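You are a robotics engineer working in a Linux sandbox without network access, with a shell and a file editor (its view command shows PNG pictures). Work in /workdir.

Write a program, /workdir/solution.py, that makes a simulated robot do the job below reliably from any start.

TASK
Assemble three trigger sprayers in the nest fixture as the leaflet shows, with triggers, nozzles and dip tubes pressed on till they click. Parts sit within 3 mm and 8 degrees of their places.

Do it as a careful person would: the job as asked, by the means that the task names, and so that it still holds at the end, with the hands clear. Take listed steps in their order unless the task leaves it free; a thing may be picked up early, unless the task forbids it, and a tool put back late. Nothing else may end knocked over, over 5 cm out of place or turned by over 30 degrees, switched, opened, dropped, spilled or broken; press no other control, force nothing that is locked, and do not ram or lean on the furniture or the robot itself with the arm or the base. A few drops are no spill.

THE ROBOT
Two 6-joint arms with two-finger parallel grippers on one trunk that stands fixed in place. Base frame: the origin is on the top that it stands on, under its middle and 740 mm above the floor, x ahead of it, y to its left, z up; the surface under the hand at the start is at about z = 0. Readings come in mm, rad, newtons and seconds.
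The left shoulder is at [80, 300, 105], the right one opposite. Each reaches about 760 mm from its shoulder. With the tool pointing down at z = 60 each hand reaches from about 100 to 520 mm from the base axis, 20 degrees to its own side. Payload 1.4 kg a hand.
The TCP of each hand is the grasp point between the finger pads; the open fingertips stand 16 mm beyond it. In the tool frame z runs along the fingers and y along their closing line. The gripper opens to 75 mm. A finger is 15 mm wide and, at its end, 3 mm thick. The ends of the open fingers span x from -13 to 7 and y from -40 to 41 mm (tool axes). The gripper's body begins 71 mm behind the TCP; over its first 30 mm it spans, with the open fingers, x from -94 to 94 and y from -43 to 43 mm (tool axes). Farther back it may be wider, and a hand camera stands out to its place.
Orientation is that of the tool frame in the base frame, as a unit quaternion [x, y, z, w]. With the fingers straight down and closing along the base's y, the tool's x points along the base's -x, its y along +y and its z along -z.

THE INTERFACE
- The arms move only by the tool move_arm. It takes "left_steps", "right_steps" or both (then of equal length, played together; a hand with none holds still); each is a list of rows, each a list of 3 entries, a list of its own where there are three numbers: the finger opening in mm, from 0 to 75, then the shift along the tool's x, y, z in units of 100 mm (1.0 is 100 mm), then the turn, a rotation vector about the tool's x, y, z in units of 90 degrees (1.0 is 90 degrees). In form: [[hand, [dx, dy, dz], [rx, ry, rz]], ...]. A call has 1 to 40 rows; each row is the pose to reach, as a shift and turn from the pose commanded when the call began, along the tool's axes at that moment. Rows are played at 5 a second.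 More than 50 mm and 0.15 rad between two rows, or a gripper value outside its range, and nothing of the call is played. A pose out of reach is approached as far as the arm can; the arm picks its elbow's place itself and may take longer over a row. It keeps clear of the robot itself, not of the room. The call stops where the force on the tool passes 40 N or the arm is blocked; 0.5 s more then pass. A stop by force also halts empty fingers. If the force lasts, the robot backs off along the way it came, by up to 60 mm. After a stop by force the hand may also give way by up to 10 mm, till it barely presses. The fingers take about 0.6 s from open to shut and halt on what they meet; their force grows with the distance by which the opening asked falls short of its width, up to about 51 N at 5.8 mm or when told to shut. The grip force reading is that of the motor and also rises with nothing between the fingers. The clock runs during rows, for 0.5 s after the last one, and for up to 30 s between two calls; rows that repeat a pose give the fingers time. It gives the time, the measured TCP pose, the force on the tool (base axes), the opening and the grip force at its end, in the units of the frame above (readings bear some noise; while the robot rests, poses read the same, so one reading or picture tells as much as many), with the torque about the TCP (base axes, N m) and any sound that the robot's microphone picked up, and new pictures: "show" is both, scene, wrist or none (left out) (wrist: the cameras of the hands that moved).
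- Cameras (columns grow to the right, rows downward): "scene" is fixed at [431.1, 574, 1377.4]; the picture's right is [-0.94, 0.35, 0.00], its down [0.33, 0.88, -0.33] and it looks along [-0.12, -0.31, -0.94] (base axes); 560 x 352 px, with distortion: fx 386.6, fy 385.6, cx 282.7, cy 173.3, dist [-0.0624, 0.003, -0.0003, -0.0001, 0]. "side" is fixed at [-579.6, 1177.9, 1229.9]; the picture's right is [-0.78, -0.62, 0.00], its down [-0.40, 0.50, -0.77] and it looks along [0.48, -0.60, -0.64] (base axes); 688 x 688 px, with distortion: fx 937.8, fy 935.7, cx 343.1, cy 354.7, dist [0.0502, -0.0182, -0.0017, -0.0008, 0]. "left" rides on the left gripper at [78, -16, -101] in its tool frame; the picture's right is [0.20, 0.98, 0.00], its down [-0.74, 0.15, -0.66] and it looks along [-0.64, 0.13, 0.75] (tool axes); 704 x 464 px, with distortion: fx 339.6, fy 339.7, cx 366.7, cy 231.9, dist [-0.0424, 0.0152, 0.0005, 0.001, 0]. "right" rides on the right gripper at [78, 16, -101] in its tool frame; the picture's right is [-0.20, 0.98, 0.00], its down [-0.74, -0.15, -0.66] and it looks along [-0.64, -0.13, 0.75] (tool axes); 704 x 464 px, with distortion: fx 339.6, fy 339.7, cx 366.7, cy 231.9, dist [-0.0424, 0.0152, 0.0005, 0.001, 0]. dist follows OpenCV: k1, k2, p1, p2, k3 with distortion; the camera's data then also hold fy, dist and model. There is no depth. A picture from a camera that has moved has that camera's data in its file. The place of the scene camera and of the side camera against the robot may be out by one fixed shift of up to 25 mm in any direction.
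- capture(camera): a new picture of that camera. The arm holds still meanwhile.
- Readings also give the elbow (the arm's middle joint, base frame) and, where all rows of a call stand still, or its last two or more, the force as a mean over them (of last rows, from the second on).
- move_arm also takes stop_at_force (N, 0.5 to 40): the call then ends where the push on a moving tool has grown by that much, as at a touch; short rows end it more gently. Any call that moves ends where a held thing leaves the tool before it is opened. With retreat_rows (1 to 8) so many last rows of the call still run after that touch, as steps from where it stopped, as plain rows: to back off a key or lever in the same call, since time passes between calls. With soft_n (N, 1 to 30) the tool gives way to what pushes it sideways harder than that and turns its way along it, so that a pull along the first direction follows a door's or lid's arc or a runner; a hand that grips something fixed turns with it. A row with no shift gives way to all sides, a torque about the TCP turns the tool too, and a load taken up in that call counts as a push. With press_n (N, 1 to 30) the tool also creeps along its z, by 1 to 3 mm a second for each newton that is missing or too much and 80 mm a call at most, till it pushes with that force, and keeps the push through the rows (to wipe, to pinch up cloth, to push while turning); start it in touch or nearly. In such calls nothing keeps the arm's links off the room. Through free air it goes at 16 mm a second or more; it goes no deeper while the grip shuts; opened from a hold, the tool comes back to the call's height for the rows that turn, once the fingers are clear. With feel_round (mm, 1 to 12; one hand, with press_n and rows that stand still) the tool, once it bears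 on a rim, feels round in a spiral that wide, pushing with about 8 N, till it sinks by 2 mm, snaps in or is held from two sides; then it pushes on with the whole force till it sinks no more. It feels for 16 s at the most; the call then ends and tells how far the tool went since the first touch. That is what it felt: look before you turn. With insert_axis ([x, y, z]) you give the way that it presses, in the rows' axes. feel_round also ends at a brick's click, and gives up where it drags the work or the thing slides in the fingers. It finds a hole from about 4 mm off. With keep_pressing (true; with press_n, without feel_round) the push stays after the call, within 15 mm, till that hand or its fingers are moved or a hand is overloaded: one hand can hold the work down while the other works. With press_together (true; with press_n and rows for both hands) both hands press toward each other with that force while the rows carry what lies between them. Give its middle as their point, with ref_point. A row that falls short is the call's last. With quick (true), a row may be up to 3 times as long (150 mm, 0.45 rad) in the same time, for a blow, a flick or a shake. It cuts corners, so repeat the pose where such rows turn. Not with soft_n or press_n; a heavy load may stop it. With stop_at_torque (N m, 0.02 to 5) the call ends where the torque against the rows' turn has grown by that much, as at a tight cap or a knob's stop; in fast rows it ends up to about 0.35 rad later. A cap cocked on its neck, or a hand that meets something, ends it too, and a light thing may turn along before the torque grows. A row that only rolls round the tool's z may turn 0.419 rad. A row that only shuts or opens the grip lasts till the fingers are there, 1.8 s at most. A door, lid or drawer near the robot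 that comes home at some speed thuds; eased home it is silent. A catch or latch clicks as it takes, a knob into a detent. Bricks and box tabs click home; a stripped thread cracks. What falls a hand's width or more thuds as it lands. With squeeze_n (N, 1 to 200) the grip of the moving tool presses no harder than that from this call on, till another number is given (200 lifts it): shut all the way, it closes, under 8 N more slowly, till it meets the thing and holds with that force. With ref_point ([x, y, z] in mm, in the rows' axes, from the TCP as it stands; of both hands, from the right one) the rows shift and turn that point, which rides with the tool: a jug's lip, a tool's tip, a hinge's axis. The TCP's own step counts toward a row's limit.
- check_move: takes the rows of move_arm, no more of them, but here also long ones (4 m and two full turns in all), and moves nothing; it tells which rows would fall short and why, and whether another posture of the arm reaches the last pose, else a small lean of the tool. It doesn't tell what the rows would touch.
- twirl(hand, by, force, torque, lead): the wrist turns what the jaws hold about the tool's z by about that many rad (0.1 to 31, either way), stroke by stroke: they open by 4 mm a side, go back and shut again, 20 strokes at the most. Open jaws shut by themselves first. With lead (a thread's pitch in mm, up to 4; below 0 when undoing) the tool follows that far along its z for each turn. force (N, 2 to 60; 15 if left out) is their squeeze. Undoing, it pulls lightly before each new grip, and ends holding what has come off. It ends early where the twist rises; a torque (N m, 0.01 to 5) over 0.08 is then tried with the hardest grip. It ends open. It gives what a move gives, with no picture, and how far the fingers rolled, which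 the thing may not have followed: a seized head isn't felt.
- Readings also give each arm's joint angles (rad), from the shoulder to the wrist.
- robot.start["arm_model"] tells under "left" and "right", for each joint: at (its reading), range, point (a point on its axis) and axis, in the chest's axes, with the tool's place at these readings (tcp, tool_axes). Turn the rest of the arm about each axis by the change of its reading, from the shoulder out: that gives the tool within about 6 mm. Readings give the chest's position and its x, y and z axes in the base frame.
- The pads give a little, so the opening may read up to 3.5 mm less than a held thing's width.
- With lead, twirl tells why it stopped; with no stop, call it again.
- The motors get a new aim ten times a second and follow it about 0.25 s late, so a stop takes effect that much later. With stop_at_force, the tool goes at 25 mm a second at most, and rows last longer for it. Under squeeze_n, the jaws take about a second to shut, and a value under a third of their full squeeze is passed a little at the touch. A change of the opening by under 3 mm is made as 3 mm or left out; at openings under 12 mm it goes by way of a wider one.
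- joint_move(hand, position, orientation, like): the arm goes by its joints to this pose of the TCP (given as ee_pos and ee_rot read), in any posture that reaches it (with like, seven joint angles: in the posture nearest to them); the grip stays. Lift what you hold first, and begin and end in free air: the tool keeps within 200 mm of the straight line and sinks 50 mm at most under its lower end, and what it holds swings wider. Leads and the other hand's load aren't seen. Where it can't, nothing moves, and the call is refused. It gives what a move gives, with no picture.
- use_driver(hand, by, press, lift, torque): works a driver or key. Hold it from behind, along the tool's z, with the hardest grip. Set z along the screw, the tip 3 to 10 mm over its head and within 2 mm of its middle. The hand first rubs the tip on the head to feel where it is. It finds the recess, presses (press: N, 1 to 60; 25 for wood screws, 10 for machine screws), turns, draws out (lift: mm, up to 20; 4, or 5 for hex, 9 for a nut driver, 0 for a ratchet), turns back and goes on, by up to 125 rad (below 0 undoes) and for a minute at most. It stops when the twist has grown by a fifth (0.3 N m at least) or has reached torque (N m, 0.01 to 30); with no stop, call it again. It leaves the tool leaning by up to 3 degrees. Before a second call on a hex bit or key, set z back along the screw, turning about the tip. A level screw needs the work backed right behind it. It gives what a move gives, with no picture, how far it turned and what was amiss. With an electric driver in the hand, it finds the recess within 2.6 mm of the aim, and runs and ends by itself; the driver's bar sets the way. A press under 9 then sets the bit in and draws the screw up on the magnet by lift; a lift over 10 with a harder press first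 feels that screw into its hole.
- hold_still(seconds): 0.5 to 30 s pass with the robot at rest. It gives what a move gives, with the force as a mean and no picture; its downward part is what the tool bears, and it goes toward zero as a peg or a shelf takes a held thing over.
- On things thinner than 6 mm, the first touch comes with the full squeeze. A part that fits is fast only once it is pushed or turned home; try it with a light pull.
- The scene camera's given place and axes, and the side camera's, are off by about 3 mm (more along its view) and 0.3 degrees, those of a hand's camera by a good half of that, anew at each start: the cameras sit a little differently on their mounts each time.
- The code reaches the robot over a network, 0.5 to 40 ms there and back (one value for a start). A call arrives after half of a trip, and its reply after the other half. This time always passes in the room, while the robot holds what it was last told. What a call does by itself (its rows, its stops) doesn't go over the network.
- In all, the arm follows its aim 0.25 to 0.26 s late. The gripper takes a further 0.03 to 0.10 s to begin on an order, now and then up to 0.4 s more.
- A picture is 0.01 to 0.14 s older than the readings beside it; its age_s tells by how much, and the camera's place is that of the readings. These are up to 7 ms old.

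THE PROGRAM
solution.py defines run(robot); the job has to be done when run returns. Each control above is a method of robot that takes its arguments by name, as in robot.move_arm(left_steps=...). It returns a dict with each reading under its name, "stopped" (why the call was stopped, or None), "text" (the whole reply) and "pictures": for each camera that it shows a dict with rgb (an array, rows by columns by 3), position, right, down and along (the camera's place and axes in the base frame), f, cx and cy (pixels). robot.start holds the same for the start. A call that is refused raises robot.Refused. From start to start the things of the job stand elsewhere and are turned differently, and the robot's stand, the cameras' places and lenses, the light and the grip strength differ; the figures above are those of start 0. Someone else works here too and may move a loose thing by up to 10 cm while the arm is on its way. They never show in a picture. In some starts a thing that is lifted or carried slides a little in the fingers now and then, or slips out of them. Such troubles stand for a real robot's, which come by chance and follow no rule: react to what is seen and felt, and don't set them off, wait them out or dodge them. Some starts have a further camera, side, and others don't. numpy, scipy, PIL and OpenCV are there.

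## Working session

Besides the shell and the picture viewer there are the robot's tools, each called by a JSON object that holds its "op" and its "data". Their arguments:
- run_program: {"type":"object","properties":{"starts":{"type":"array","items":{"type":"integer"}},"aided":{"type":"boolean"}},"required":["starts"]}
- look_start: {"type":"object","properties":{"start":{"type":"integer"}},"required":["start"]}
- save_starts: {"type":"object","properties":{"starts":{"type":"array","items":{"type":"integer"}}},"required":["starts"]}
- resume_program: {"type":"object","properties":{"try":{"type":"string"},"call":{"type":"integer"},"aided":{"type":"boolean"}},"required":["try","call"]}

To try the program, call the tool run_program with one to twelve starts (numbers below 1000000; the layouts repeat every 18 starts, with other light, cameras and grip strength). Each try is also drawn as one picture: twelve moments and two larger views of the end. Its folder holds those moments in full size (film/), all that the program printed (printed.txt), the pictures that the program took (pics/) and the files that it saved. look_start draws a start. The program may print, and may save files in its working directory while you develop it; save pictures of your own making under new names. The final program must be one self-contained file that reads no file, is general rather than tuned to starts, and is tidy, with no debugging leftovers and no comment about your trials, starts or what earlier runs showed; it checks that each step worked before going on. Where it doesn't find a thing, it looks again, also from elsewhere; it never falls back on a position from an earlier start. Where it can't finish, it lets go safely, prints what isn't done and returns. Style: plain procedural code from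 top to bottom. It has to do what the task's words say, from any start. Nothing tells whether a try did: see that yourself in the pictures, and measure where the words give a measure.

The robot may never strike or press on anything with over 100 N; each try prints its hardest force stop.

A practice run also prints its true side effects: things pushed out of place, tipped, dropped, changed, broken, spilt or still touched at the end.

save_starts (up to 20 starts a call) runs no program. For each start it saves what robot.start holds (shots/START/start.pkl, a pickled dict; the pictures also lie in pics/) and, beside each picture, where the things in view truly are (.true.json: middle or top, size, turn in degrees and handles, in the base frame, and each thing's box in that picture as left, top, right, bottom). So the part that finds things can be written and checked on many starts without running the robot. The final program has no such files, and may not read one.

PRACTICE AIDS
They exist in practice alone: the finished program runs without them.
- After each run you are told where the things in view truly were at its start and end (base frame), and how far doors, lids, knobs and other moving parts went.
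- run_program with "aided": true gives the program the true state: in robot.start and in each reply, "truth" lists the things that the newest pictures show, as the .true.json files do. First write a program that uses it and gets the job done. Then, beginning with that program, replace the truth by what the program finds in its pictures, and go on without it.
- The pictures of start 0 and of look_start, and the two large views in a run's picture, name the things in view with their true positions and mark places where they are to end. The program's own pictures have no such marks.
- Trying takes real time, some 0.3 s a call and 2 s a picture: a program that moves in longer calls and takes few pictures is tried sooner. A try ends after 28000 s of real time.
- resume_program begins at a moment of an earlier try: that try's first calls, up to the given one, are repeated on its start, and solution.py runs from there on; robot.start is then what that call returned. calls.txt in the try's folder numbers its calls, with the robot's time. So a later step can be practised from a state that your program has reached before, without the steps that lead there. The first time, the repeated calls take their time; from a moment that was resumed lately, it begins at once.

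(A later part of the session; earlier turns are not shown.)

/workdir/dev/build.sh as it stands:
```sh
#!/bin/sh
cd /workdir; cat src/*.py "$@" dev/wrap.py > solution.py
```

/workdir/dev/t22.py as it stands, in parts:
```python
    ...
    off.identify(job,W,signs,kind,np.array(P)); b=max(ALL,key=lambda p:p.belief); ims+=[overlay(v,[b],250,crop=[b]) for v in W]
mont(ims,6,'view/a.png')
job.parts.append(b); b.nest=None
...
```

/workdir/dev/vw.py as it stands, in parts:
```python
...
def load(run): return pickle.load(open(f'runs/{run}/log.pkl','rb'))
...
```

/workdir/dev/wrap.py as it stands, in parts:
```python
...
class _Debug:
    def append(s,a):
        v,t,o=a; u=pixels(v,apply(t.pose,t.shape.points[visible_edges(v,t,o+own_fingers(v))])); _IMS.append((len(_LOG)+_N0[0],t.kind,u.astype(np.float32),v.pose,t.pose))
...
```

{"op": "run_program", "data": {"starts": [200,201,202,203,204,205,206,207,208,209,210,211]}}

```text
start 200: the program ran to its end; ended at 1071 s after 670 calls; force stops 0; side effects: none; picture: runs/033_start200/film.png
truly, at the start (base frame, mm): sprayer body middle [166.0, 508.0, 35.0], turned -42.0 degrees; pump piston middle [465.0, -107.0, 10.0], turned 174.0 degrees; sprayer body middle [230.0, 282.0, 35.0], turned 20.0 degrees; pump piston middle [181.0, 151.0, 10.0], turned 118.0 degrees; sprayer body middle [306.0, 611.0, 35.0], turned 151.0 degrees; pump piston middle [495.0, 35.0, 10.0], turned -114.0 degrees; blue trigger middle [534.0, -183.0, 7.0], turned 23.0 degrees; blue nozzle middle [254.0, -221.0, 8.0], turned -73.0 degrees; dip tube middle [285.0, 484.0, 20.0], turned -90.0 degrees; blue trigger middle [496.0, 113.0, 7.0], turned 23.0 degrees; blue nozzle middle [315.0, -113.0, 16.0], turned -35.0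 degrees; dip tube middle [285.0, 436.0, 20.0], turned -90.0 degrees; blue trigger middle [93.0, -134.0, 7.0], turned -107.0 degrees; blue nozzle middle [281.0, -158.0, 16.0], turned 136.0 degrees; dip tube middle [285.0, 388.0, 20.0], turned -90.0 degrees; leaflet middle [645.0, 150.0, 133.0], turned -94.0 degrees
truly, at the end (base frame, mm): sprayer body middle [422.0, 284.0, 51.0], turned -90.0 degrees; pump piston middle [418.0, 284.0, 61.0], turned -143.0 degrees; sprayer body middle [422.0, 200.0, 51.0], turned -90.0 degrees; pump piston middle [418.0, 115.0, 61.0], turned 122.0 degrees; sprayer body middle [422.0, 115.0, 51.0], turned -90.0 degrees; pump piston middle [417.0, 200.0, 61.0], turned -106.0 degrees; blue trigger middle [420.0, 200.0, 76.0], turned -90.0 degrees; blue nozzle middle [435.0, 115.0, 84.0], turned -91.0 degrees; dip tube middle [344.0, 115.0, 45.0], turned -90.0 degrees; blue trigger middle [420.0, 115.0, 76.0], turned -90.0 degrees; blue nozzle middle [435.0, 284.0, 84.0], turned 0.0 degrees; dip tube middle [344.0, 200.0, 45.0], turned -90.0 degrees; blue trigger middle [420.0, 285.0, 76.0], turned -91.0 degrees; blue nozzle middle [435.0, 200.0, 84.0], turned 179.0 degrees; dip tube middle [344.0, 284.0, 45.0], turned -90.0 degrees

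start 201: the program ran to its end; ended at 942 s after 590 calls; force stops 0; side effects: none; picture: runs/033_start201/film.png
truly, at the start (base frame, mm): sprayer body middle [124.0, 488.0, 35.0], turned -101.0 degrees; pump piston middle [298.0, -135.0, 18.0], turned 49.0 degrees; sprayer body middle [186.0, 158.0, 32.0], turned -72.0 degrees; pump piston middle [122.0, -103.0, 10.0], turned -11.0 degrees; sprayer body middle [294.0, 78.0, 35.0], turned 132.0 degrees; pump piston middle [270.0, 203.0, 10.0], turned -162.0 degrees; blue trigger middle [349.0, -198.0, 15.0], turned 154.0 degrees; blue nozzle middle [64.0, 56.0, 8.0], turned -105.0 degrees; dip tube middle [235.0, 434.0, 20.0], turned -90.0 degrees; blue trigger middle [141.0, -8.0, 7.0], turned 102.0 degrees; blue nozzle middle [259.0, -139.0, 16.0], turned 90.0 degrees; dip tube middle [235.0, 386.0, 20.0], turned -90.0 degrees; blue trigger middle [312.0, -71.0, 15.0], turned -178.0 degrees; blue nozzle middle [217.0, 37.0, 8.0], turned -54.0 degrees; dip tube middle [235.0, 338.0, 20.0], turned -90.0 degrees; leaflet middle [568.0, 174.0, 133.0], turned -81.0 degrees
truly, at the end (base frame, mm): sprayer body middle [372.0, 235.0, 51.0], turned -90.0 degrees; pump piston middle [367.0, 65.0, 61.0], turned 1.0 degrees; sprayer body middle [372.0, 64.0, 51.0], turned -90.0 degrees; pump piston middle [367.0, 235.0, 61.0], turned 87.0 degrees; sprayer body middle [372.0, 150.0, 51.0], turned -90.0 degrees; pump piston middle [367.0, 150.0, 61.0], turned -111.0 degrees; blue trigger middle [370.0, 64.0, 76.0], turned -90.0 degrees; blue nozzle middle [385.0, 150.0, 84.0], turned 179.0 degrees; dip tube middle [294.0, 64.0, 45.0], turned -90.0 degrees; blue trigger middle [370.0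, 150.0, 76.0], turned -90.0 degrees; blue nozzle middle [385.0, 64.0, 84.0], turned 89.0 degrees; dip tube middle [294.0, 150.0, 45.0], turned -90.0 degrees; blue trigger middle [370.0, 235.0, 76.0], turned -90.0 degrees; blue nozzle middle [385.0, 235.0, 84.0], turned 0.0 degrees; dip tube middle [294.0, 235.0, 45.0], turned -90.0 degrees

start 202: the program ran to its end; ended at 1036 s after 657 calls; force stops 0; side effects: none; picture: runs/033_start202/film.png
truly, at the start (base frame, mm): sprayer body middle [193.0, 194.0, 35.0], turned 82.0 degrees; pump piston middle [403.0, -111.0, 10.0], turned -17.0 degrees; sprayer body middle [580.0, 448.0, 35.0], turned -163.0 degrees; pump piston middle [294.0, 147.0, 10.0], turned 35.0 degrees; sprayer body middle [269.0, 568.0, 35.0], turned -120.0 degrees; pump piston middle [150.0, 16.0, 10.0], turned 165.0 degrees; blue trigger middle [233.0, -252.0, 8.0], turned 154.0 degrees; blue nozzle middle [240.0, 115.0, 8.0], turned -79.0 degrees; dip tube middle [235.0, 434.0, 20.0], turned -90.0 degrees; blue trigger middle [102.0, 40.0, 7.0], turned 89.0 degrees; blue nozzle middle [107.0, -72.0, 8.0], turned 61.0 degrees; dip tube middle [235.0, 386.0, 20.0], turned -90.0 degrees; blue trigger middle [280.0, -138.0, 19.0], turned 139.0 degrees; blue nozzle middle [438.0, -28.0, 8.0], turned 18.0 degrees; dip tube middle [235.0, 338.0, 20.0], turned -90.0 degrees; leaflet middle [586.0, 47.0, 133.0], turned -92.0 degrees
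truly, at the end (base frame, mm): sprayer body middle [372.0, 65.0, 51.0], turned -89.0 degrees; pump piston middle [367.0, 150.0, 61.0], turned 27.0 degrees; sprayer body middle [372.0, 150.0, 51.0], turned -90.0 degrees; pump piston middle [367.0, 235.0, 61.0], turned 68.0 degrees; sprayer body middle [372.0, 235.0, 51.0], turned -90.0 degrees; pump piston middle [367.0, 65.0, 61.0], turned -118.0 degrees; blue trigger middle [370.0, 64.0, 76.0], turned -89.0 degrees; blue nozzle middle [385.0, 235.0, 84.0], turned -1.0 degrees; dip tube middle [294.0, 235.0, 45.0], turned -90.0 degrees; blue trigger middle [370.0, 235.0, 76.0], turned -90.0 degrees; blue nozzle middle [385.0, 150.0, 84.0], turned 179.0 degrees; dip tube middle [294.0, 64.0, 45.0], turned -89.0 degrees; blue trigger middle [370.0, 150.0, 76.0], turned -91.0 degrees; blue nozzle middle [385.0, 65.0, 84.0], turned 0.0 degrees; dip tube middle [294.0, 151.0, 45.0], turned -91.0 degrees

start 203: the program ran to its end; ended at 1182 s after 708 calls; force stops 0; side effects: none; picture: runs/033_start203/film.png
truly, at the start (base frame, mm): sprayer body middle [370.0, 694.0, 34.0], turned 99.0 degrees; pump piston middle [285.0, 356.0, 10.0], turned -92.0 degrees; sprayer body middle [564.0, 571.0, 32.0], turned 177.0 degrees; pump piston middle [485.0, 130.0, 10.0], turned -118.0 degrees; sprayer body middle [167.0, 312.0, 35.0], turned -147.0 degrees; pump piston middle [327.0, 193.0, 10.0], turned -133.0 degrees; blue trigger middle [106.0, -22.0, 7.0], turned 116.0 degrees; blue nozzle middle [242.0, 176.0, 8.0], turned -134.0 degrees; dip tube middle [285.0, 584.0, 20.0], turned -90.0 degrees; blue trigger middle [561.0, 6.0, 7.0], turned 36.0 degrees; blue nozzle middle [289.0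, -198.0, 8.0], turned 114.0 degrees; dip tube middle [285.0, 536.0, 20.0], turned -90.0 degrees; blue trigger middle [352.0, 263.0, 11.0], turned 75.0 degrees; blue nozzle middle [246.0, 74.0, 16.0], turned -132.0 degrees; dip tube middle [285.0, 488.0, 20.0], turned -90.0 degrees; leaflet middle [639.0, 280.0, 133.0], turned -87.0 degrees
truly, at the end (base frame, mm): sprayer body middle [422.0, 300.0, 51.0], turned -90.0 degrees; pump piston middle [418.0, 385.0, 61.0], turned -114.0 degrees; sprayer body middle [422.0, 385.0, 51.0], turned -90.0 degrees; pump piston middle [417.0, 216.0, 61.0], turned -105.0 degrees; sprayer body middle [422.0, 215.0, 51.0], turned -90.0 degrees; pump piston middle [417.0, 299.0, 61.0], turned -111.0 degrees; blue trigger middle [420.0, 215.0, 76.0], turned -90.0 degrees; blue nozzle middle [435.0, 300.0, 84.0], turned -90.0 degrees; dip tube middle [344.0, 215.0, 45.0], turned -90.0 degrees; blue trigger middle [420.0, 300.0, 76.0], turned -91.0 degrees; blue nozzle middle [435.0, 215.0, 84.0], turned 179.0 degrees; dip tube middle [344.0, 300.0, 45.0], turned -90.0 degrees; blue trigger middle [420.0, 385.0, 76.0], turned -89.0 degrees; blue nozzle middle [435.0, 385.0, 84.0], turned -90.0 degrees; dip tube middle [344.0, 385.0, 45.0], turned -90.0 degrees

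start 204: the program ran to its end; ended at 1077 s after 676 calls; force stops 0; side effects: none; picture: runs/033_start204/film.png
truly, at the start (base frame, mm): sprayer body middle [325.0, 297.0, 35.0], turned 4.0 degrees; pump piston middle [459.0, -8.0, 10.0], turned 74.0 degrees; sprayer body middle [512.0, 465.0, 35.0], turned 150.0 degrees; pump piston middle [319.0, 157.0, 10.0], turned 105.0 degrees; sprayer body middle [198.0, 255.0, 35.0], turned -162.0 degrees; pump piston middle [388.0, -23.0, 18.0], turned -62.0 degrees; blue trigger middle [174.0, -224.0, 7.0], turned 82.0 degrees; blue nozzle middle [206.0, 67.0, 8.0], turned -80.0 degrees; dip tube middle [285.0, 484.0, 20.0], turned -90.0 degrees; blue trigger middle [530.0, -163.0, 7.0], turned 111.0 degrees; blue nozzle middle [503.0, -111.0, 8.0], turned 136.0 degrees; dip tube middle [285.0, 436.0, 20.0], turned -90.0 degrees; blue trigger middle [280.0, -97.0, 15.0], turned 139.0 degrees; blue nozzle middle [301.0, 79.0, 8.0], turned -177.0 degrees; dip tube middle [285.0, 388.0, 20.0], turned -90.0 degrees; leaflet middle [603.0, 154.0, 133.0], turned -89.0 degrees
truly, at the end (base frame, mm): sprayer body middle [421.0, 200.0, 51.0], turned -90.0 degrees; pump piston middle [417.0, 200.0, 61.0], turned 107.0 degrees; sprayer body middle [422.0, 114.0, 51.0], turned -90.0 degrees; pump piston middle [417.0, 285.0, 61.0], turned 137.0 degrees; sprayer body middle [422.0, 285.0, 51.0], turned -90.0 degrees; pump piston middle [417.0, 114.0, 61.0], turned -14.0 degrees; blue trigger middle [420.0, 285.0, 76.0], turned -90.0 degrees; blue nozzle middle [435.0, 285.0, 84.0], turned -1.0 degrees; dip tube middle [344.0, 114.0, 45.0], turned -90.0 degrees; blue trigger middle [420.0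, 114.0, 76.0], turned -90.0 degrees; blue nozzle middle [435.0, 114.0, 84.0], turned 180.0 degrees; dip tube middle [344.0, 200.0, 45.0], turned -90.0 degrees; blue trigger middle [420.0, 200.0, 76.0], turned -91.0 degrees; blue nozzle middle [435.0, 200.0, 84.0], turned 179.0 degrees; dip tube middle [344.0, 285.0, 45.0], turned -90.0 degrees

start 205: the program ran to its end; ended at 1019 s after 641 calls; force stops 0; side effects: none; picture: runs/033_start205/film.png
truly, at the start (base frame, mm): sprayer body middle [319.0, 191.0, 35.0], turned 35.0 degrees; pump piston middle [170.0, -336.0, 10.0], turned -15.0 degrees; sprayer body middle [180.0, 46.0, 35.0], turned 56.0 degrees; pump piston middle [260.0, 151.0, 10.0], turned -168.0 degrees; sprayer body middle [311.0, 78.0, 35.0], turned 0.0 degrees; pump piston middle [535.0, -239.0, 10.0], turned 71.0 degrees; blue trigger middle [500.0, -265.0, 7.0], turned 167.0 degrees; blue nozzle middle [325.0, 8.0, 8.0], turned -157.0 degrees; dip tube middle [285.0, 384.0, 20.0], turned -90.0 degrees; blue trigger middle [107.0, -188.0, 7.0], turned -118.0 degrees; blue nozzle middle [323.0, -194.0, 16.0], turned -180.0 degrees; dip tube middle [285.0, 336.0, 20.0], turned -90.0 degrees; blue trigger middle [429.0, -60.0, 13.0], turned -156.0 degrees; blue nozzle middle [307.0, -110.0, 16.0], turned 92.0 degrees; dip tube middle [285.0, 288.0, 20.0], turned -90.0 degrees; leaflet middle [623.0, 42.0, 133.0], turned -99.0 degrees
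truly, at the end (base frame, mm): sprayer body middle [422.0, 185.0, 51.0], turned -90.0 degrees; pump piston middle [418.0, 100.0, 61.0], turned -121.0 degrees; sprayer body middle [422.0, 100.0, 51.0], turned -90.0 degrees; pump piston middle [417.0, 185.0, 61.0], turned -134.0 degrees; sprayer body middle [422.0, 15.0, 51.0], turned -90.0 degrees; pump piston middle [417.0, 15.0, 61.0], turned 59.0 degrees; blue trigger middle [420.0, 15.0, 76.0], turned -90.0 degrees; blue nozzle middle [435.0, 185.0, 84.0], turned -91.0 degrees; dip tube middle [344.0, 15.0, 45.0], turned -90.0 degrees; blue trigger middle [420.0, 100.0, 76.0], turned -90.0 degrees; blue nozzle middle [435.0, 100.0, 84.0], turned 179.0 degrees; dip tube middle [344.0, 100.0, 45.0], turned -90.0 degrees; blue trigger middle [420.0, 185.0, 76.0], turned -90.0 degrees; blue nozzle middle [435.0, 15.0, 84.0], turned 91.0 degrees; dip tube middle [344.0, 185.0, 45.0], turned -90.0 degrees

start 206: the program ran to its end; ended at 1012 s after 634 calls; force stops 0; side effects: none; picture: runs/033_start206/film.png
truly, at the start (base frame, mm): sprayer body middle [153.0, 113.0, 15.0], turned -154.0 degrees; pump piston middle [445.0, -137.0, 10.0], turned 95.0 degrees; sprayer body middle [310.0, 178.0, 32.0], turned 4.0 degrees; pump piston middle [234.0, 59.0, 10.0], turned 164.0 degrees; sprayer body middle [224.0, 182.0, 35.0], turned -115.0 degrees; pump piston middle [293.0, 15.0, 10.0], turned 90.0 degrees; blue trigger middle [233.0, -30.0, 7.0], turned 60.0 degrees; blue nozzle middle [36.0, -88.0, 8.0], turned -179.0 degrees; dip tube middle [235.0, 384.0, 20.0], turned -90.0 degrees; blue trigger middle [208.0, 108.0, 7.0], turned 125.0 degrees; blue nozzle middle [404.0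, -114.0, 8.0], turned -156.0 degrees; dip tube middle [235.0, 336.0, 20.0], turned -90.0 degrees; blue trigger middle [304.0, -163.0, 15.0], turned -147.0 degrees; blue nozzle middle [281.0, 89.0, 8.0], turned 72.0 degrees; dip tube middle [235.0, 288.0, 20.0], turned -90.0 degrees; leaflet middle [585.0, 158.0, 133.0], turned -85.0 degrees
truly, at the end (base frame, mm): sprayer body middle [372.0, 100.0, 51.0], turned -90.0 degrees; pump piston middle [367.0, 14.0, 61.0], turned 74.0 degrees; sprayer body middle [372.0, 15.0, 51.0], turned -90.0 degrees; pump piston middle [367.0, 100.0, 61.0], turned -140.0 degrees; sprayer body middle [372.0, 185.0, 51.0], turned -90.0 degrees; pump piston middle [367.0, 185.0, 61.0], turned 144.0 degrees; blue trigger middle [370.0, 100.0, 76.0], turned -90.0 degrees; blue nozzle middle [385.0, 100.0, 84.0], turned 179.0 degrees; dip tube middle [294.0, 100.0, 45.0], turned -90.0 degrees; blue trigger middle [370.0, 185.0, 76.0], turned -90.0 degrees; blue nozzle middle [385.0, 15.0, 84.0], turned -180.0 degrees; dip tube middle [294.0, 14.0, 45.0], turned -90.0 degrees; blue trigger middle [370.0, 14.0, 76.0], turned -90.0 degrees; blue nozzle middle [385.0, 185.0, 84.0], turned 180.0 degrees; dip tube middle [294.0, 186.0, 45.0], turned -91.0 degrees

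start 207: the program ran to its end; ended at 1158 s after 694 calls; force stops 0; side effects: none; picture: runs/033_start207/film.png
truly, at the start (base frame, mm): sprayer body middle [299.0, 554.0, 35.0], turned 2.0 degrees; pump piston middle [361.0, -269.0, 10.0], turned 33.0 degrees; sprayer body middle [220.0, 507.0, 32.0], turned 2.0 degrees; pump piston middle [451.0, -26.0, 10.0], turned 174.0 degrees; sprayer body middle [299.0, 175.0, 35.0], turned 112.0 degrees; pump piston middle [472.0, -103.0, 10.0], turned 174.0 degrees; blue trigger middle [261.0, -250.0, 8.0], turned 157.0 degrees; blue nozzle middle [374.0, -143.0, 16.0], turned -153.0 degrees; dip tube middle [285.0, 434.0, 20.0], turned -90.0 degrees; blue trigger middle [155.0, 120.0, 7.0], turned 101.0 degrees; dip tube middle [285.0, 386.0, 20.0], turned -90.0 degrees; blue trigger middle [514.0, -267.0, 7.0], turned -32.0 degrees; blue nozzle middle [435.0, -108.0, 9.0], turned 76.0 degrees; dip tube middle [285.0, 338.0, 20.0], turned -90.0 degrees; leaflet middle [620.0, 123.0, 133.0], turned -83.0 degrees
truly, at the end (base frame, mm): sprayer body middle [422.0, 234.0, 51.0], turned -90.0 degrees; pump piston middle [417.0, 65.0, 61.0], turned 30.0 degrees; sprayer body middle [422.0, 150.0, 51.0], turned -90.0 degrees; pump piston middle [417.0, 151.0, 61.0], turned -150.0 degrees; sprayer body middle [422.0, 65.0, 51.0], turned -90.0 degrees; pump piston middle [417.0, 235.0, 61.0], turned -151.0 degrees; blue trigger middle [420.0, 235.0, 76.0], turned -90.0 degrees; blue nozzle middle [435.0, 150.0, 84.0], turned 180.0 degrees; dip tube middle [344.0, 65.0, 45.0], turned -89.0 degrees; blue trigger middle [420.0, 150.0, 76.0], turned -90.0 degrees; blue nozzle middle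 [435.0, 234.0, 84.0], turned -91.0 degrees; dip tube middle [344.0, 234.0, 45.0], turned -90.0 degrees; blue trigger middle [420.0, 65.0, 76.0], turned -90.0 degrees; blue nozzle middle [435.0, 65.0, 84.0], turned 89.0 degrees; dip tube middle [344.0, 150.0, 45.0], turned -90.0 degrees

start 208: the program ran to its end; ended at 1137 s after 691 calls; force stops 0; side effects: none; picture: runs/033_start208/film.png
truly, at the start (base frame, mm): sprayer body middle [592.0, 396.0, 35.0], turned -75.0 degrees; pump piston middle [342.0, -147.0, 18.0], turned -32.0 degrees; sprayer body middle [288.0, 564.0, 32.0], turned -177.0 degrees; pump piston middle [182.0, -248.0, 10.0], turned -149.0 degrees; sprayer body middle [205.0, 30.0, 35.0], turned 131.0 degrees; pump piston middle [293.0, -327.0, 10.0], turned 67.0 degrees; blue trigger middle [220.0, -264.0, 8.0], turned 116.0 degrees; blue nozzle middle [487.0, -122.0, 8.0], turned -7.0 degrees; dip tube middle [285.0, 384.0, 20.0], turned -90.0 degrees; blue trigger middle [308.0, 113.0, 7.0], turned -130.0 degrees; blue nozzle middle [490.0, -86.0, 8.0], turned 94.0 degrees; dip tube middle [285.0, 336.0, 20.0], turned -90.0 degrees; blue trigger middle [501.0, -232.0, 7.0], turned -88.0 degrees; blue nozzle middle [182.0, -176.0, 8.0], turned -89.0 degrees; dip tube middle [285.0, 288.0, 20.0], turned -90.0 degrees; leaflet middle [645.0, 59.0, 133.0], turned -96.0 degrees
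truly, at the end (base frame, mm): sprayer body middle [422.0, 185.0, 51.0], turned -90.0 degrees; pump piston middle [417.0, 101.0, 61.0], turned -67.0 degrees; sprayer body middle [422.0, 15.0, 51.0], turned -90.0 degrees; pump piston middle [417.0, 186.0, 61.0], turned -97.0 degrees; sprayer body middle [422.0, 100.0, 51.0], turned -90.0 degrees; pump piston middle [417.0, 16.0, 61.0], turned 84.0 degrees; blue trigger middle [420.0, 15.0, 76.0], turned -90.0 degrees; blue nozzle middle [435.0, 185.0, 84.0], turned 89.0 degrees; dip tube middle [344.0, 100.0, 45.0], turned -90.0 degrees; blue trigger middle [420.0, 185.0, 76.0], turned -90.0 degrees; blue nozzle middle [435.0, 100.0, 84.0], turned 179.0 degrees; dip tube middle [344.0, 185.0, 45.0], turned -90.0 degrees; blue trigger middle [420.0, 100.0, 76.0], turned -90.0 degrees; blue nozzle middle [435.0, 15.0, 84.0], turned -89.0 degrees; dip tube middle [344.0, 16.0, 45.0], turned -90.0 degrees

start 209: the program ran to its end; ended at 1020 s after 646 calls; force stops 0; side effects: none; picture: runs/033_start209/film.png
truly, at the start (base frame, mm): sprayer body middle [303.0, 562.0, 35.0], turned 12.0 degrees; pump piston middle [295.0, 153.0, 10.0], turned 142.0 degrees; sprayer body middle [323.0, 301.0, 35.0], turned 129.0 degrees; pump piston middle [467.0, -67.0, 10.0], turned 84.0 degrees; sprayer body middle [299.0, 102.0, 35.0], turned 88.0 degrees; pump piston middle [159.0, 235.0, 10.0], turned -82.0 degrees; blue trigger middle [98.0, 85.0, 7.0], turned -97.0 degrees; blue nozzle middle [160.0, 31.0, 8.0], turned -129.0 degrees; dip tube middle [285.0, 484.0, 20.0], turned -90.0 degrees; blue trigger middle [336.0, -259.0, 7.0], turned -140.0 degrees; blue nozzle middle [358.0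, 97.0, 8.0], turned 156.0 degrees; dip tube middle [285.0, 436.0, 20.0], turned -90.0 degrees; blue trigger middle [204.0, -203.0, 7.0], turned -31.0 degrees; blue nozzle middle [223.0, 99.0, 8.0], turned -172.0 degrees; dip tube middle [285.0, 388.0, 20.0], turned -90.0 degrees; leaflet middle [639.0, 146.0, 133.0], turned -97.0 degrees
truly, at the end (base frame, mm): sprayer body middle [422.0, 285.0, 51.0], turned -90.0 degrees; pump piston middle [417.0, 284.0, 61.0], turned 179.0 degrees; sprayer body middle [422.0, 115.0, 51.0], turned -90.0 degrees; pump piston middle [417.0, 115.0, 61.0], turned 122.0 degrees; sprayer body middle [421.0, 200.0, 51.0], turned -90.0 degrees; pump piston middle [417.0, 200.0, 61.0], turned -103.0 degrees; blue trigger middle [420.0, 285.0, 76.0], turned -90.0 degrees; blue nozzle middle [435.0, 285.0, 84.0], turned -90.0 degrees; dip tube middle [344.0, 115.0, 45.0], turned -90.0 degrees; blue trigger middle [420.0, 200.0, 76.0], turned -90.0 degrees; blue nozzle middle [435.0, 115.0, 84.0], turned 180.0 degrees; dip tube middle [344.0, 200.0, 45.0], turned -90.0 degrees; blue trigger middle [420.0, 115.0, 76.0], turned -90.0 degrees; blue nozzle middle [435.0, 200.0, 84.0], turned -91.0 degrees; dip tube middle [344.0, 285.0, 45.0], turned -90.0 degrees

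start 210: the program ran to its end; ended at 1703 s after 843 calls; force stops 0; side effects: none; picture: runs/033_start210/film.png
truly, at the start (base frame, mm): sprayer body middle [348.0, 92.0, 35.0], turned 144.0 degrees; pump piston middle [272.0, -71.0, 10.0], turned -100.0 degrees; sprayer body middle [254.0, 153.0, 35.0], turned -48.0 degrees; pump piston middle [446.0, -218.0, 10.0], turned -151.0 degrees; sprayer body middle [291.0, 443.0, 35.0], turned 178.0 degrees; pump piston middle [527.0, -291.0, 10.0], turned 144.0 degrees; blue trigger middle [223.0, -252.0, 7.0], turned -13.0 degrees; blue nozzle middle [329.0, -68.0, 8.0], turned 137.0 degrees; dip tube middle [285.0, 334.0, 20.0], turned -90.0 degrees; blue trigger middle [172.0, 127.0, 7.0], turned -148.0 degrees; blue nozzle middle [260.0, 80.0, 8.0], turned -143.0 degrees; dip tube middle [285.0, 286.0, 20.0], turned -90.0 degrees; blue trigger middle [308.0, -360.0, 7.0], turned -97.0 degrees; blue nozzle middle [289.0, 33.0, 8.0], turned -100.0 degrees; dip tube middle [285.0, 238.0, 20.0], turned -90.0 degrees; leaflet middle [618.0, 9.0, 133.0], turned -87.0 degrees
truly, at the end (base frame, mm): sprayer body middle [422.0, 49.0, 51.0], turned -90.0 degrees; pump piston middle [417.0, 135.0, 61.0], turned -1.0 degrees; sprayer body middle [422.0, 135.0, 51.0], turned -90.0 degrees; pump piston middle [417.0, -35.0, 61.0], turned -157.0 degrees; sprayer body middle [422.0, -35.0, 51.0], turned -90.0 degrees; pump piston middle [418.0, 49.0, 61.0], turned -87.0 degrees; blue trigger middle [420.0, 49.0, 76.0], turned -90.0 degrees; blue nozzle middle [435.0, 49.0, 84.0], turned 180.0 degrees; dip tube middle [344.0, -35.0, 45.0], turned -89.0 degrees; blue trigger middle [420.0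, 135.0, 76.0], turned -90.0 degrees; blue nozzle middle [435.0, 135.0, 84.0], turned -90.0 degrees; dip tube middle [344.0, 135.0, 45.0], turned -90.0 degrees; blue trigger middle [420.0, -35.0, 76.0], turned -90.0 degrees; blue nozzle middle [435.0, -35.0, 84.0], turned -180.0 degrees; dip tube middle [344.0, 49.0, 45.0], turned -90.0 degrees

start 211: the program ran to its end; ended at 1092 s after 700 calls; force stops 0; side effects: none; picture: runs/033_start211/film.png
truly, at the start (base frame, mm): sprayer body middle [312.0, 564.0, 35.0], turned -164.0 degrees; pump piston middle [343.0, 64.0, 10.0], turned -75.0 degrees; sprayer body middle [213.0, 151.0, 35.0], turned 13.0 degrees; pump piston middle [484.0, -48.0, 10.0], turned 55.0 degrees; sprayer body middle [561.0, 390.0, 35.0], turned 19.0 degrees; pump piston middle [102.0, -41.0, 10.0], turned -107.0 degrees; blue trigger middle [329.0, -322.0, 7.0], turned -1.0 degrees; blue nozzle middle [236.0, 234.0, 8.0], turned -150.0 degrees; dip tube middle [285.0, 434.0, 20.0], turned -90.0 degrees; blue trigger middle [167.0, -68.0, 7.0], turned -52.0 degrees; blue nozzle middle [122.0, 71.0, 8.0], turned 1.0 degrees; dip tube middle [285.0, 386.0, 20.0], turned -90.0 degrees; blue trigger middle [296.0, 98.0, 7.0], turned -14.0 degrees; blue nozzle middle [509.0, -118.0, 8.0], turned 13.0 degrees; dip tube middle [285.0, 338.0, 20.0], turned -90.0 degrees; leaflet middle [631.0, 124.0, 133.0], turned -87.0 degrees
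truly, at the end (base frame, mm): sprayer body middle [422.0, 234.0, 51.0], turned -90.0 degrees; pump piston middle [417.0, 234.0, 61.0], turned -32.0 degrees; sprayer body middle [422.0, 66.0, 51.0], turned -90.0 degrees; pump piston middle [417.0, 150.0, 61.0], turned 126.0 degrees; sprayer body middle [422.0, 150.0, 51.0], turned -90.0 degrees; pump piston middle [417.0, 66.0, 61.0], turned 6.0 degrees; blue trigger middle [420.0, 65.0, 76.0], turned -90.0 degrees; blue nozzle middle [435.0, 150.0, 84.0], turned 179.0 degrees; dip tube middle [344.0, 66.0, 45.0], turned -90.0 degrees; blue trigger middle [420.0, 150.0, 76.0], turned -91.0 degrees; blue nozzle middle [435.0, 235.0, 84.0], turned 90.0 degrees; dip tube middle [344.0, 150.0, 45.0], turned -90.0 degrees; blue trigger middle [420.0, 235.0, 76.0], turned -90.0 degrees; blue nozzle middle [435.0, 65.0, 84.0], turned 89.0 degrees; dip tube middle [344.0, 234.0, 45.0], turned -90.0 degrees
```

```bash
cd /workdir; ls runs/033_start210/pics | head -8; ls runs/033_start210/pics | wc -l; cat runs/033_start210/pics/030*.json | tr -d ' \n'; echo; cat runs/033_start2*/printed.txt; cut -d' ' -f4- runs/033_start210/calls.txt | sort | uniq -c
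```

```text
000_left.json
000_left.png
000_right.json
000_right.png
000_scene.json
000_scene.png
000_side.json
000_side.png
440
{"position":[183.8,487.2,247.1],"right":[0.0476,0.9938,0.0996],"down":[0.6669,-0.1058,0.7375],"along":[0.7436,0.0314,-0.668],"f":339.6,"cx":366.7,"cy":231.9,"fy":339.7,"dist":[-0.0424,0.0152,0.0005,0.001,0],"model":"radial","age_s":0.039}
    843 move_arm
```

View /workdir/runs/033_start210/film.png

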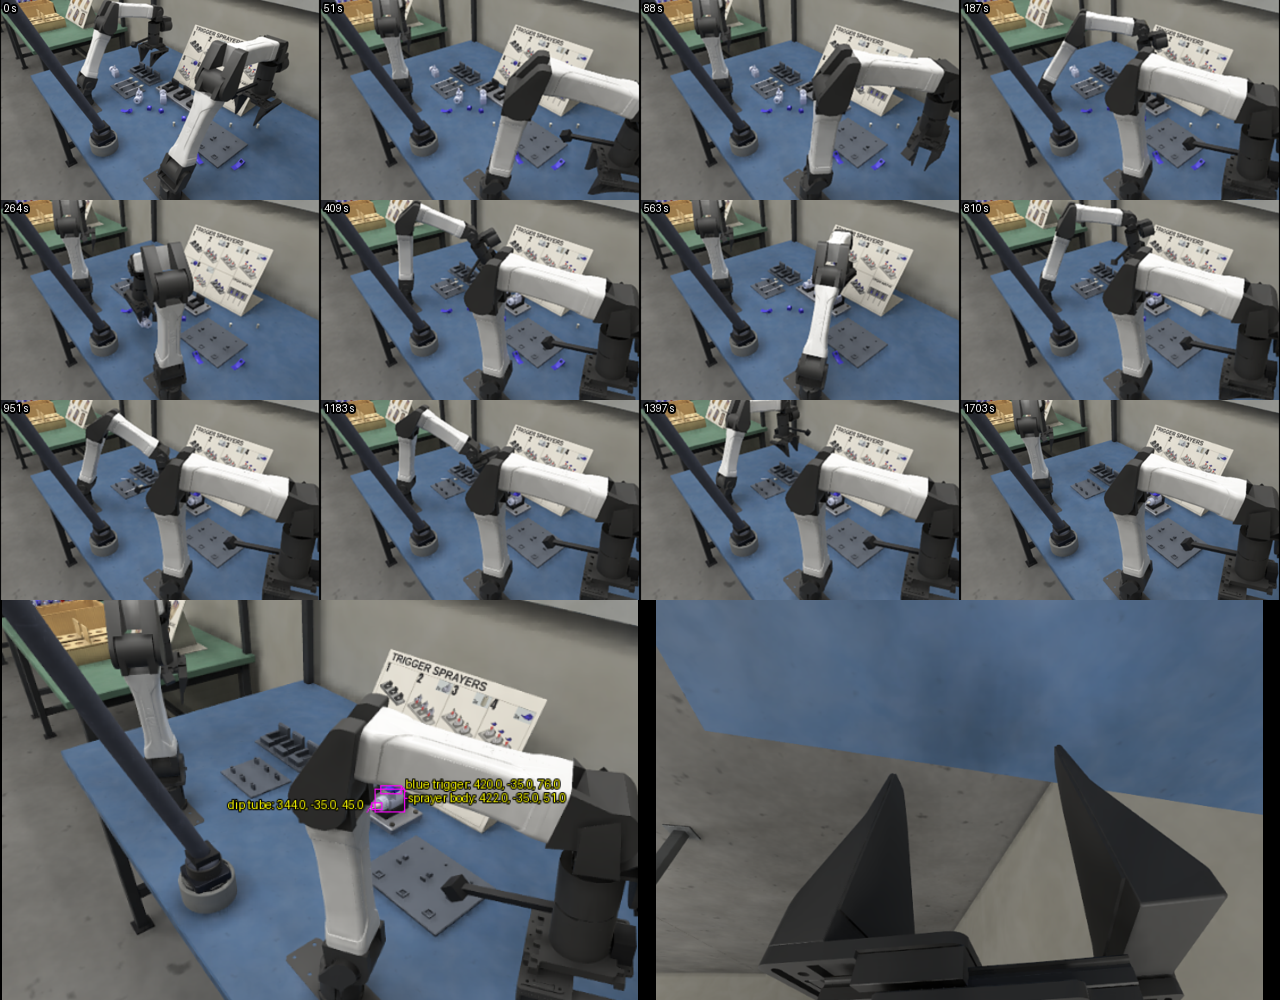

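```bash
cd /workdir; cat > dev/vf.py <<'E'
"""vf.py RUN start:x:y ... -> timeline of pictures + crops of the seated pistons"""
import sys,glob,json,os,numpy as np,cv2
run=sys.argv[1]; rows=[]
for a in sys.argv[2:]:
    s,x,y=map(int,a.split(':')); d='runs/%s_start%d/pics/'%(run,s); T=[]
    for f in sorted(glob.glob(d+'*.json'),key=lambda f:int(os.path.basename(f).split('_')[0])):
        n,c=os.path.basename(f)[:-5].split('_')
        if n=='000' or c not in('left','right'): continue
        j=json.load(open(f)); R=np.array([j['right'],j['down'],j['along']]).T; p=np.array(j['position']); g=1 if c=='left' else -1
        M=np.array([[.2*g,.98,0],[-.74,.15*g,-.66],[-.64,.13*g,.75]]); tip=p+R@M@(np.array([0,0,13])-[78,-16*g,-101])
        k=int(round((tip[1]-y)/85)); at=abs(k)<2 and abs(tip[1]-y-85*k)<18 and tip[2]<115
        ch='abc'[k+1] if at and -22<tip[0]-x<28 else 'ABC'[k+1] if at and -75<tip[0]-x<=-22 and 35<tip[2]<80 else 'g' if tip[2]<50 else '.'
        T.append((ch,f,R,p,j,k,int(n)))
    line=''.join(t[0] for t in T); print(s,line[20:]); row=[]
    for ch in 'abc':
        ends=[i for i in range(2,len(T)-1) if line[i-2:i+1]==ch*3 and line[i+1]!=ch]
        _,f,R,p,j,k,n=T[ends[-3]]; v=R.T@(np.array([x-4.5,y+85*k,71])-p); u=v[:2]/v[2]*j['f']+[j['cx'],j['cy']]
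        im=cv2.resize(cv2.getRectSubPix(cv2.imread(f[:-4]+'png'),(100,100),tuple(u)),(130,130))[::-1,::-1].copy()
        cv2.putText(im,'%d %s %d'%(s,ch,n),(2,11),0,.4,(0,255,255)); row.append(im)
    rows.append(np.hstack(row))
rows+=[rows[0]*0]*(-len(rows)%3)
cv2.imwrite('view/a.png',np.vstack([np.hstack(rows[i:i+3]) for i in range(0,len(rows),3)]))
E
python3 dev/vf.py 033 200:422:200 201:372:150 202:372:150 203:422:300 204:422:200 205:422:100 206:372:100 207:422:150 208:422:100 209:422:200 210:422:50 211:422:150
```

```text
200 .ggccc.ggbbb.gg...gg....gg..ggaaa.ggccc.ggbbb.ggaaa.ggccc.ggg.ggbbb.g.ggg.ggaaa.ggccc.ggbb..ggaa..ggg.ggCC..ggg.ggBB..ggg.ggAAA
201 .ggccc.ggbbb.ggaaa.ggccc.ggbbb.gg....ggccc.gg...ggbbb.ggaaa.ggccc.g..gg....gg....ggg.ggCC..ggg.ggBB..ggg.ggAA.Traceback (most recent call last):
  File "/workdir/dev/vf.py", line 17, in <module>
    _,f,R,p,j,k,n=T[ends[-3]]; v=R.T@(np.array([x-4.5,y+85*k,71])-p); u=v[:2]/v[2]*j['f']+[j['cx'],j['cy']]
                    ~~~~^^^^
IndexError: list index out of range
```

View /workdir/view/a.png

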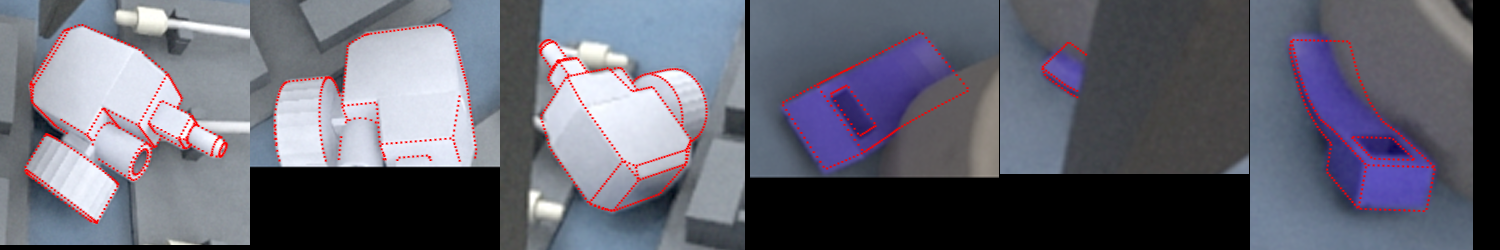

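```bash
cd /workdir; rm -f view/a.png; python3 - <<'E'
s=open('dev/vf.py').read()
s=s.replace("<18 and tip[2]<115","<40 and 48<tip[2]<135")
s=s.replace("if at and -22<tip[0]-x<28 else 'ABC'[k+1] if at and -75<tip[0]-x<=-22 and 35<tip[2]<80 else","if at and -75<tip[0]-x<45 else")
s=s.replace("T[ends[-3]]","T[ends[1]]")
open('dev/vf.py','w').write(s)
E
python3 dev/vf.py 033 200:422:200 201:372:150 202:372:150 203:422:300 204:422:200 205:422:100 206:372:100 207:422:150 208:422:100 209:422:200 210:422:50 211:422:150; ls -la view/a.png; md5sum solution.py
```

```text
200 .ggccc.ggbbb.gg...gg.a..gg..ggaaa.ggccc.ggbbb.ggaaa.ggccc.ggg.ggbbb.g.ggg.ggaaa.ggccc.ggbbb.ggaaa.ggg.ggccc.ggg.ggbbb.ggg.ggaaa
201 .ggccc.ggbbb.ggaaa.ggccc.ggbbb.ggaaa.ggccc.gg...ggbbb.ggaaa.ggccc.g..ggaaa.gg.b..ggg.ggccc.ggg.ggbbb.ggg.ggaaa
202 .ggccc.gg...ggaaa.gg..ggbbb.ggccccc.ggbbb.ggaaa..ggbbb.ggccc.ggg.ggg..ggaaa.ggccc.ggbbb.ggaaa.ggg.ggggc.ggg..ggbbb.ggg.ggaaa
203 ...gg..ggbbb.gg..ggaaa.g......gg..ggccc.ggbbb.ggaaa.ggccc.ggaaa.ggg.ggccc.ggg.ggbbb.ggbbb.gg..ggaaa.ggccc.ggg.ggccc.ggg.ggbbb.ggg.ggaaa
204 .ggccc.ggbbb.ggg.ggaaa.ggccc.ggbbb.ggaaa.ggbbb.ggg.ggaaa.ggg.ggccc.ggccc.ggbbb..gg..ggg.ggaaa.ggg.gggcggc.ggg.ggbbb.ggg.ggaaa
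205 .ggaaa.ggbbb.ggg.ggccc.ggccc.ggaaa.ggbbb.ggccc.ggg.gg..ggaaa.ggg.ggbbb.ggccc..ggaaa.ggbbb.ggg.ggggc.ggg.ggggb.ggg.gggga
206 .ggccccgg..ggaaa.gg..ggbbb.ggccc.ggbbb.ggaaaaa.ggccc.ggaaa.ggg.ggbbb.ggaaa.ggccc.ggbbb.ggg.ggccc.ggg.ggbbb.ggg.gg.aa
207 .ggccc.ggbbb.gg..ggaaa.ggccc.ggbbb.ggaaa.ggg.ggbbb.ggg.ggaaa.ggg..ggccc.ggccc..ggbbb.ggg..ggaaa.ggg.ggggb.ggg.ggggc.gg..ggg.gggga
208 .ggccc.ggbbb.ggg...ggg..ggaaa.ggaaaaa.ggbbb.ggccc.ggccc.ggg.ggbbb.ggg..ggaaa.ggaaa.ggbbb.ggg.g...ggccc.ggg.ggggc.ggg.ggggb.ggg.ggaga
209 .ggccc.gg..ggbbb.gg..ggaaa.ggccc.ggaaa.ggbbb.ggccc.ggg..ggaaa.ggg.ggbbb.ggccc.ggbbbaggaaa.ggg.ggggc.ggg.gggbb.ggg.ggaaa
210 .ggcccbggbbb.gg..ggaaa.ggc..ggaaa.ggccc.ggbbbbg.ggbbb.ggaaa.ggg.ggccc.gg..ggg.ggbbb.ggccc.ggbbb.g...ggaaa.ggg.ggccc.......c......ggg.ggbbb...........................b.........................ggaaa
211 .ggaaa.ggccc.ggg.ggbbb.ggccc.ggbg.ggbbb.ggaaa.ggg.ggaaa.ggg.ggccc.gg..ggg.ggbbb.ggccc.ggbbb.ggaaa.ggg.ggb..ggccc.ggg.ggbbb.ggg.ggaaa
-rw-r--r-- 1 agent agent 900527 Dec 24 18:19 view/a.png
5d26ec60fabfe60f62dc11e4eb0d8449  solution.py
```

View /workdir/view/a.png

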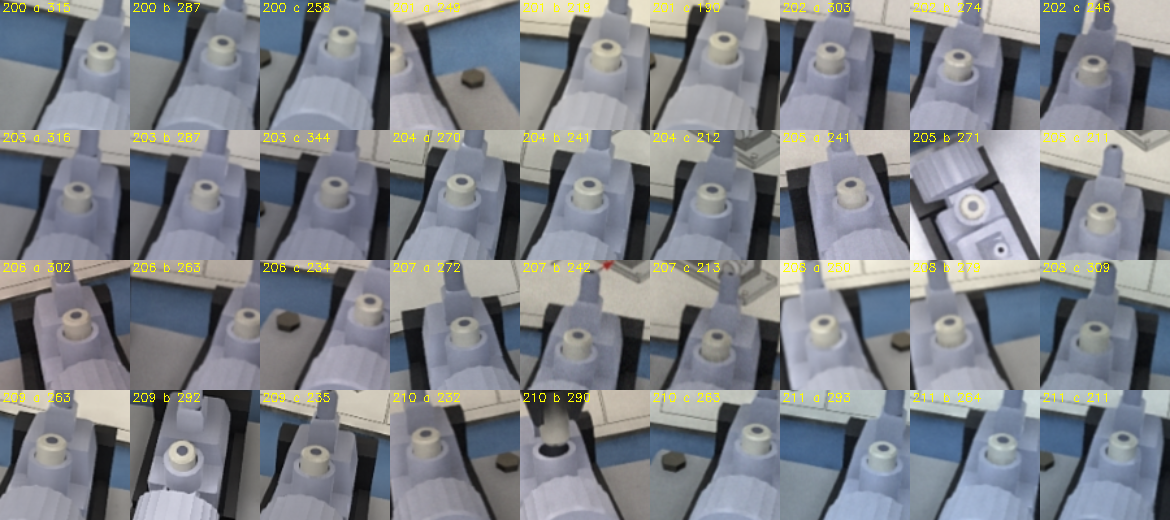

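```bash
cd /workdir; cat > dev/pv.py <<'E'
"""pv.py cols width run:index ... (index into the wrist pictures; cN = by call number)"""
import sys,glob,os,cv2,numpy as np
cols,w=int(sys.argv[1]),int(sys.argv[2]); ims=[]
for a in sys.argv[3:]:
    run,ks=a.split(':'); F=sorted((f for f in glob.glob('runs/%s/pics/*.png'%run) if not os.path.basename(f).startswith('000')),key=lambda f:int(os.path.basename(f).split('_')[0])); N=np.array([int(os.path.basename(f).split('_')[0]) for f in F])
    for k in ks.split(','):
        k=int(np.searchsorted(N,int(k[1:].split('+')[0])))+int((k+'+0').split('+')[1]) if k[0]=='c' else int(k)
        im=cv2.resize(cv2.imread(F[k])[::-1,::-1],(w,w*464//704),interpolation=cv2.INTER_AREA); cv2.putText(im,'%s %d'%(run[-3:],N[k]),(2,12),0,.45,(0,255,255)); ims.append(im)
ims+=[ims[0]*0]*(-len(ims)%cols); cv2.imwrite('view/a.png',np.vstack([np.hstack(ims[i:i+cols]) for i in range(0,len(ims),cols)]))
E
rm view/a.png; python3 dev/pv.py 3 480 033_start201:c249 033_start210:c290+7,-80,-79,-78,-6; ls view/a.png
```

```text
view/a.png
```

View /workdir/view/a.png

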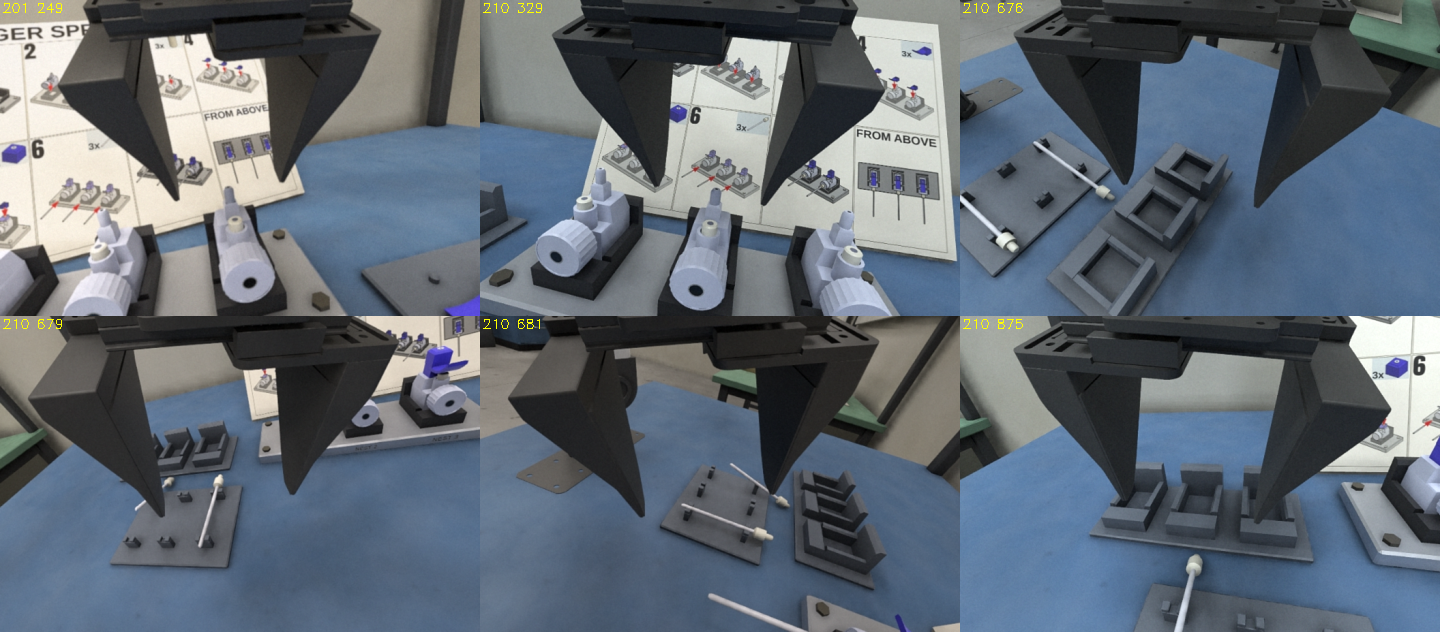

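```bash
cd /workdir; dev/build.sh; tail -3 solution.py | cut -c1-80
```

```text
    except Exception: print(_tb.format_exc()[-300:])
    _pickle.dump((_N0[0],_LOG,_CK,_IMS),open('log.pkl','wb')); open('notes.txt',
    print('calls',len(_LOG),'pics',sum(bool(r.get('pictures')) for n,k,r in _LOG
```

{"op": "run_program", "data": {"starts": [210], "aided": true}}

```text
start 210: the program ran to its end; ended at 1003 s after 641 calls; force stops 0; side effects: none; picture: runs/034_start210/film.png
truly, at the start (base frame, mm): sprayer body middle [348.0, 92.0, 35.0], turned 144.0 degrees; pump piston middle [272.0, -71.0, 10.0], turned -100.0 degrees; sprayer body middle [254.0, 153.0, 35.0], turned -48.0 degrees; pump piston middle [446.0, -218.0, 10.0], turned -151.0 degrees; sprayer body middle [291.0, 443.0, 35.0], turned 178.0 degrees; pump piston middle [527.0, -291.0, 10.0], turned 144.0 degrees; blue trigger middle [223.0, -252.0, 7.0], turned -13.0 degrees; blue nozzle middle [329.0, -68.0, 8.0], turned 137.0 degrees; dip tube middle [285.0, 334.0, 20.0], turned -90.0 degrees; blue trigger middle [172.0, 127.0, 7.0], turned -148.0 degrees; blue nozzle middle [260.0, 80.0, 8.0], turned -143.0 degrees; dip tube middle [285.0, 286.0, 20.0], turned -90.0 degrees; blue trigger middle [308.0, -360.0, 7.0], turned -97.0 degrees; blue nozzle middle [289.0, 33.0, 8.0], turned -100.0 degrees; dip tube middle [285.0, 238.0, 20.0], turned -90.0 degrees; leaflet middle [618.0, 9.0, 133.0], turned -87.0 degrees
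truly, at the end (base frame, mm): sprayer body middle [422.0, 50.0, 51.0], turned -90.0 degrees; pump piston middle [417.0, 135.0, 61.0], turned -23.0 degrees; sprayer body middle [422.0, 135.0, 51.0], turned -90.0 degrees; pump piston middle [417.0, -35.0, 61.0], turned -157.0 degrees; sprayer body middle [422.0, -35.0, 51.0], turned -90.0 degrees; pump piston middle [417.0, 51.0, 61.0], turned 141.0 degrees; blue trigger middle [420.0, 50.0, 76.0], turned -90.0 degrees; blue nozzle middle [435.0, 50.0, 84.0], turned 180.0 degrees; dip tube middle [344.0, 50.0, 45.0], turned -90.0 degrees; blue trigger middle [420.0, 135.0, 76.0], turned -90.0 degrees; blue nozzle middle [435.0, 135.0, 84.0], turned -91.0 degrees; dip tube middle [344.0, 135.0, 45.0], turned -90.0 degrees; blue trigger middle [420.0, -35.0, 76.0], turned -90.0 degrees; blue nozzle middle [435.0, -35.0, 84.0], turned -180.0 degrees; dip tube middle [344.0, -34.0, 45.0], turned -91.0 degrees
VERDICT OK ['0.52', '0.51', '0.51']
calls 640 pics 138 cpu 94 MB 357 FORGET:340 STOP:339
```

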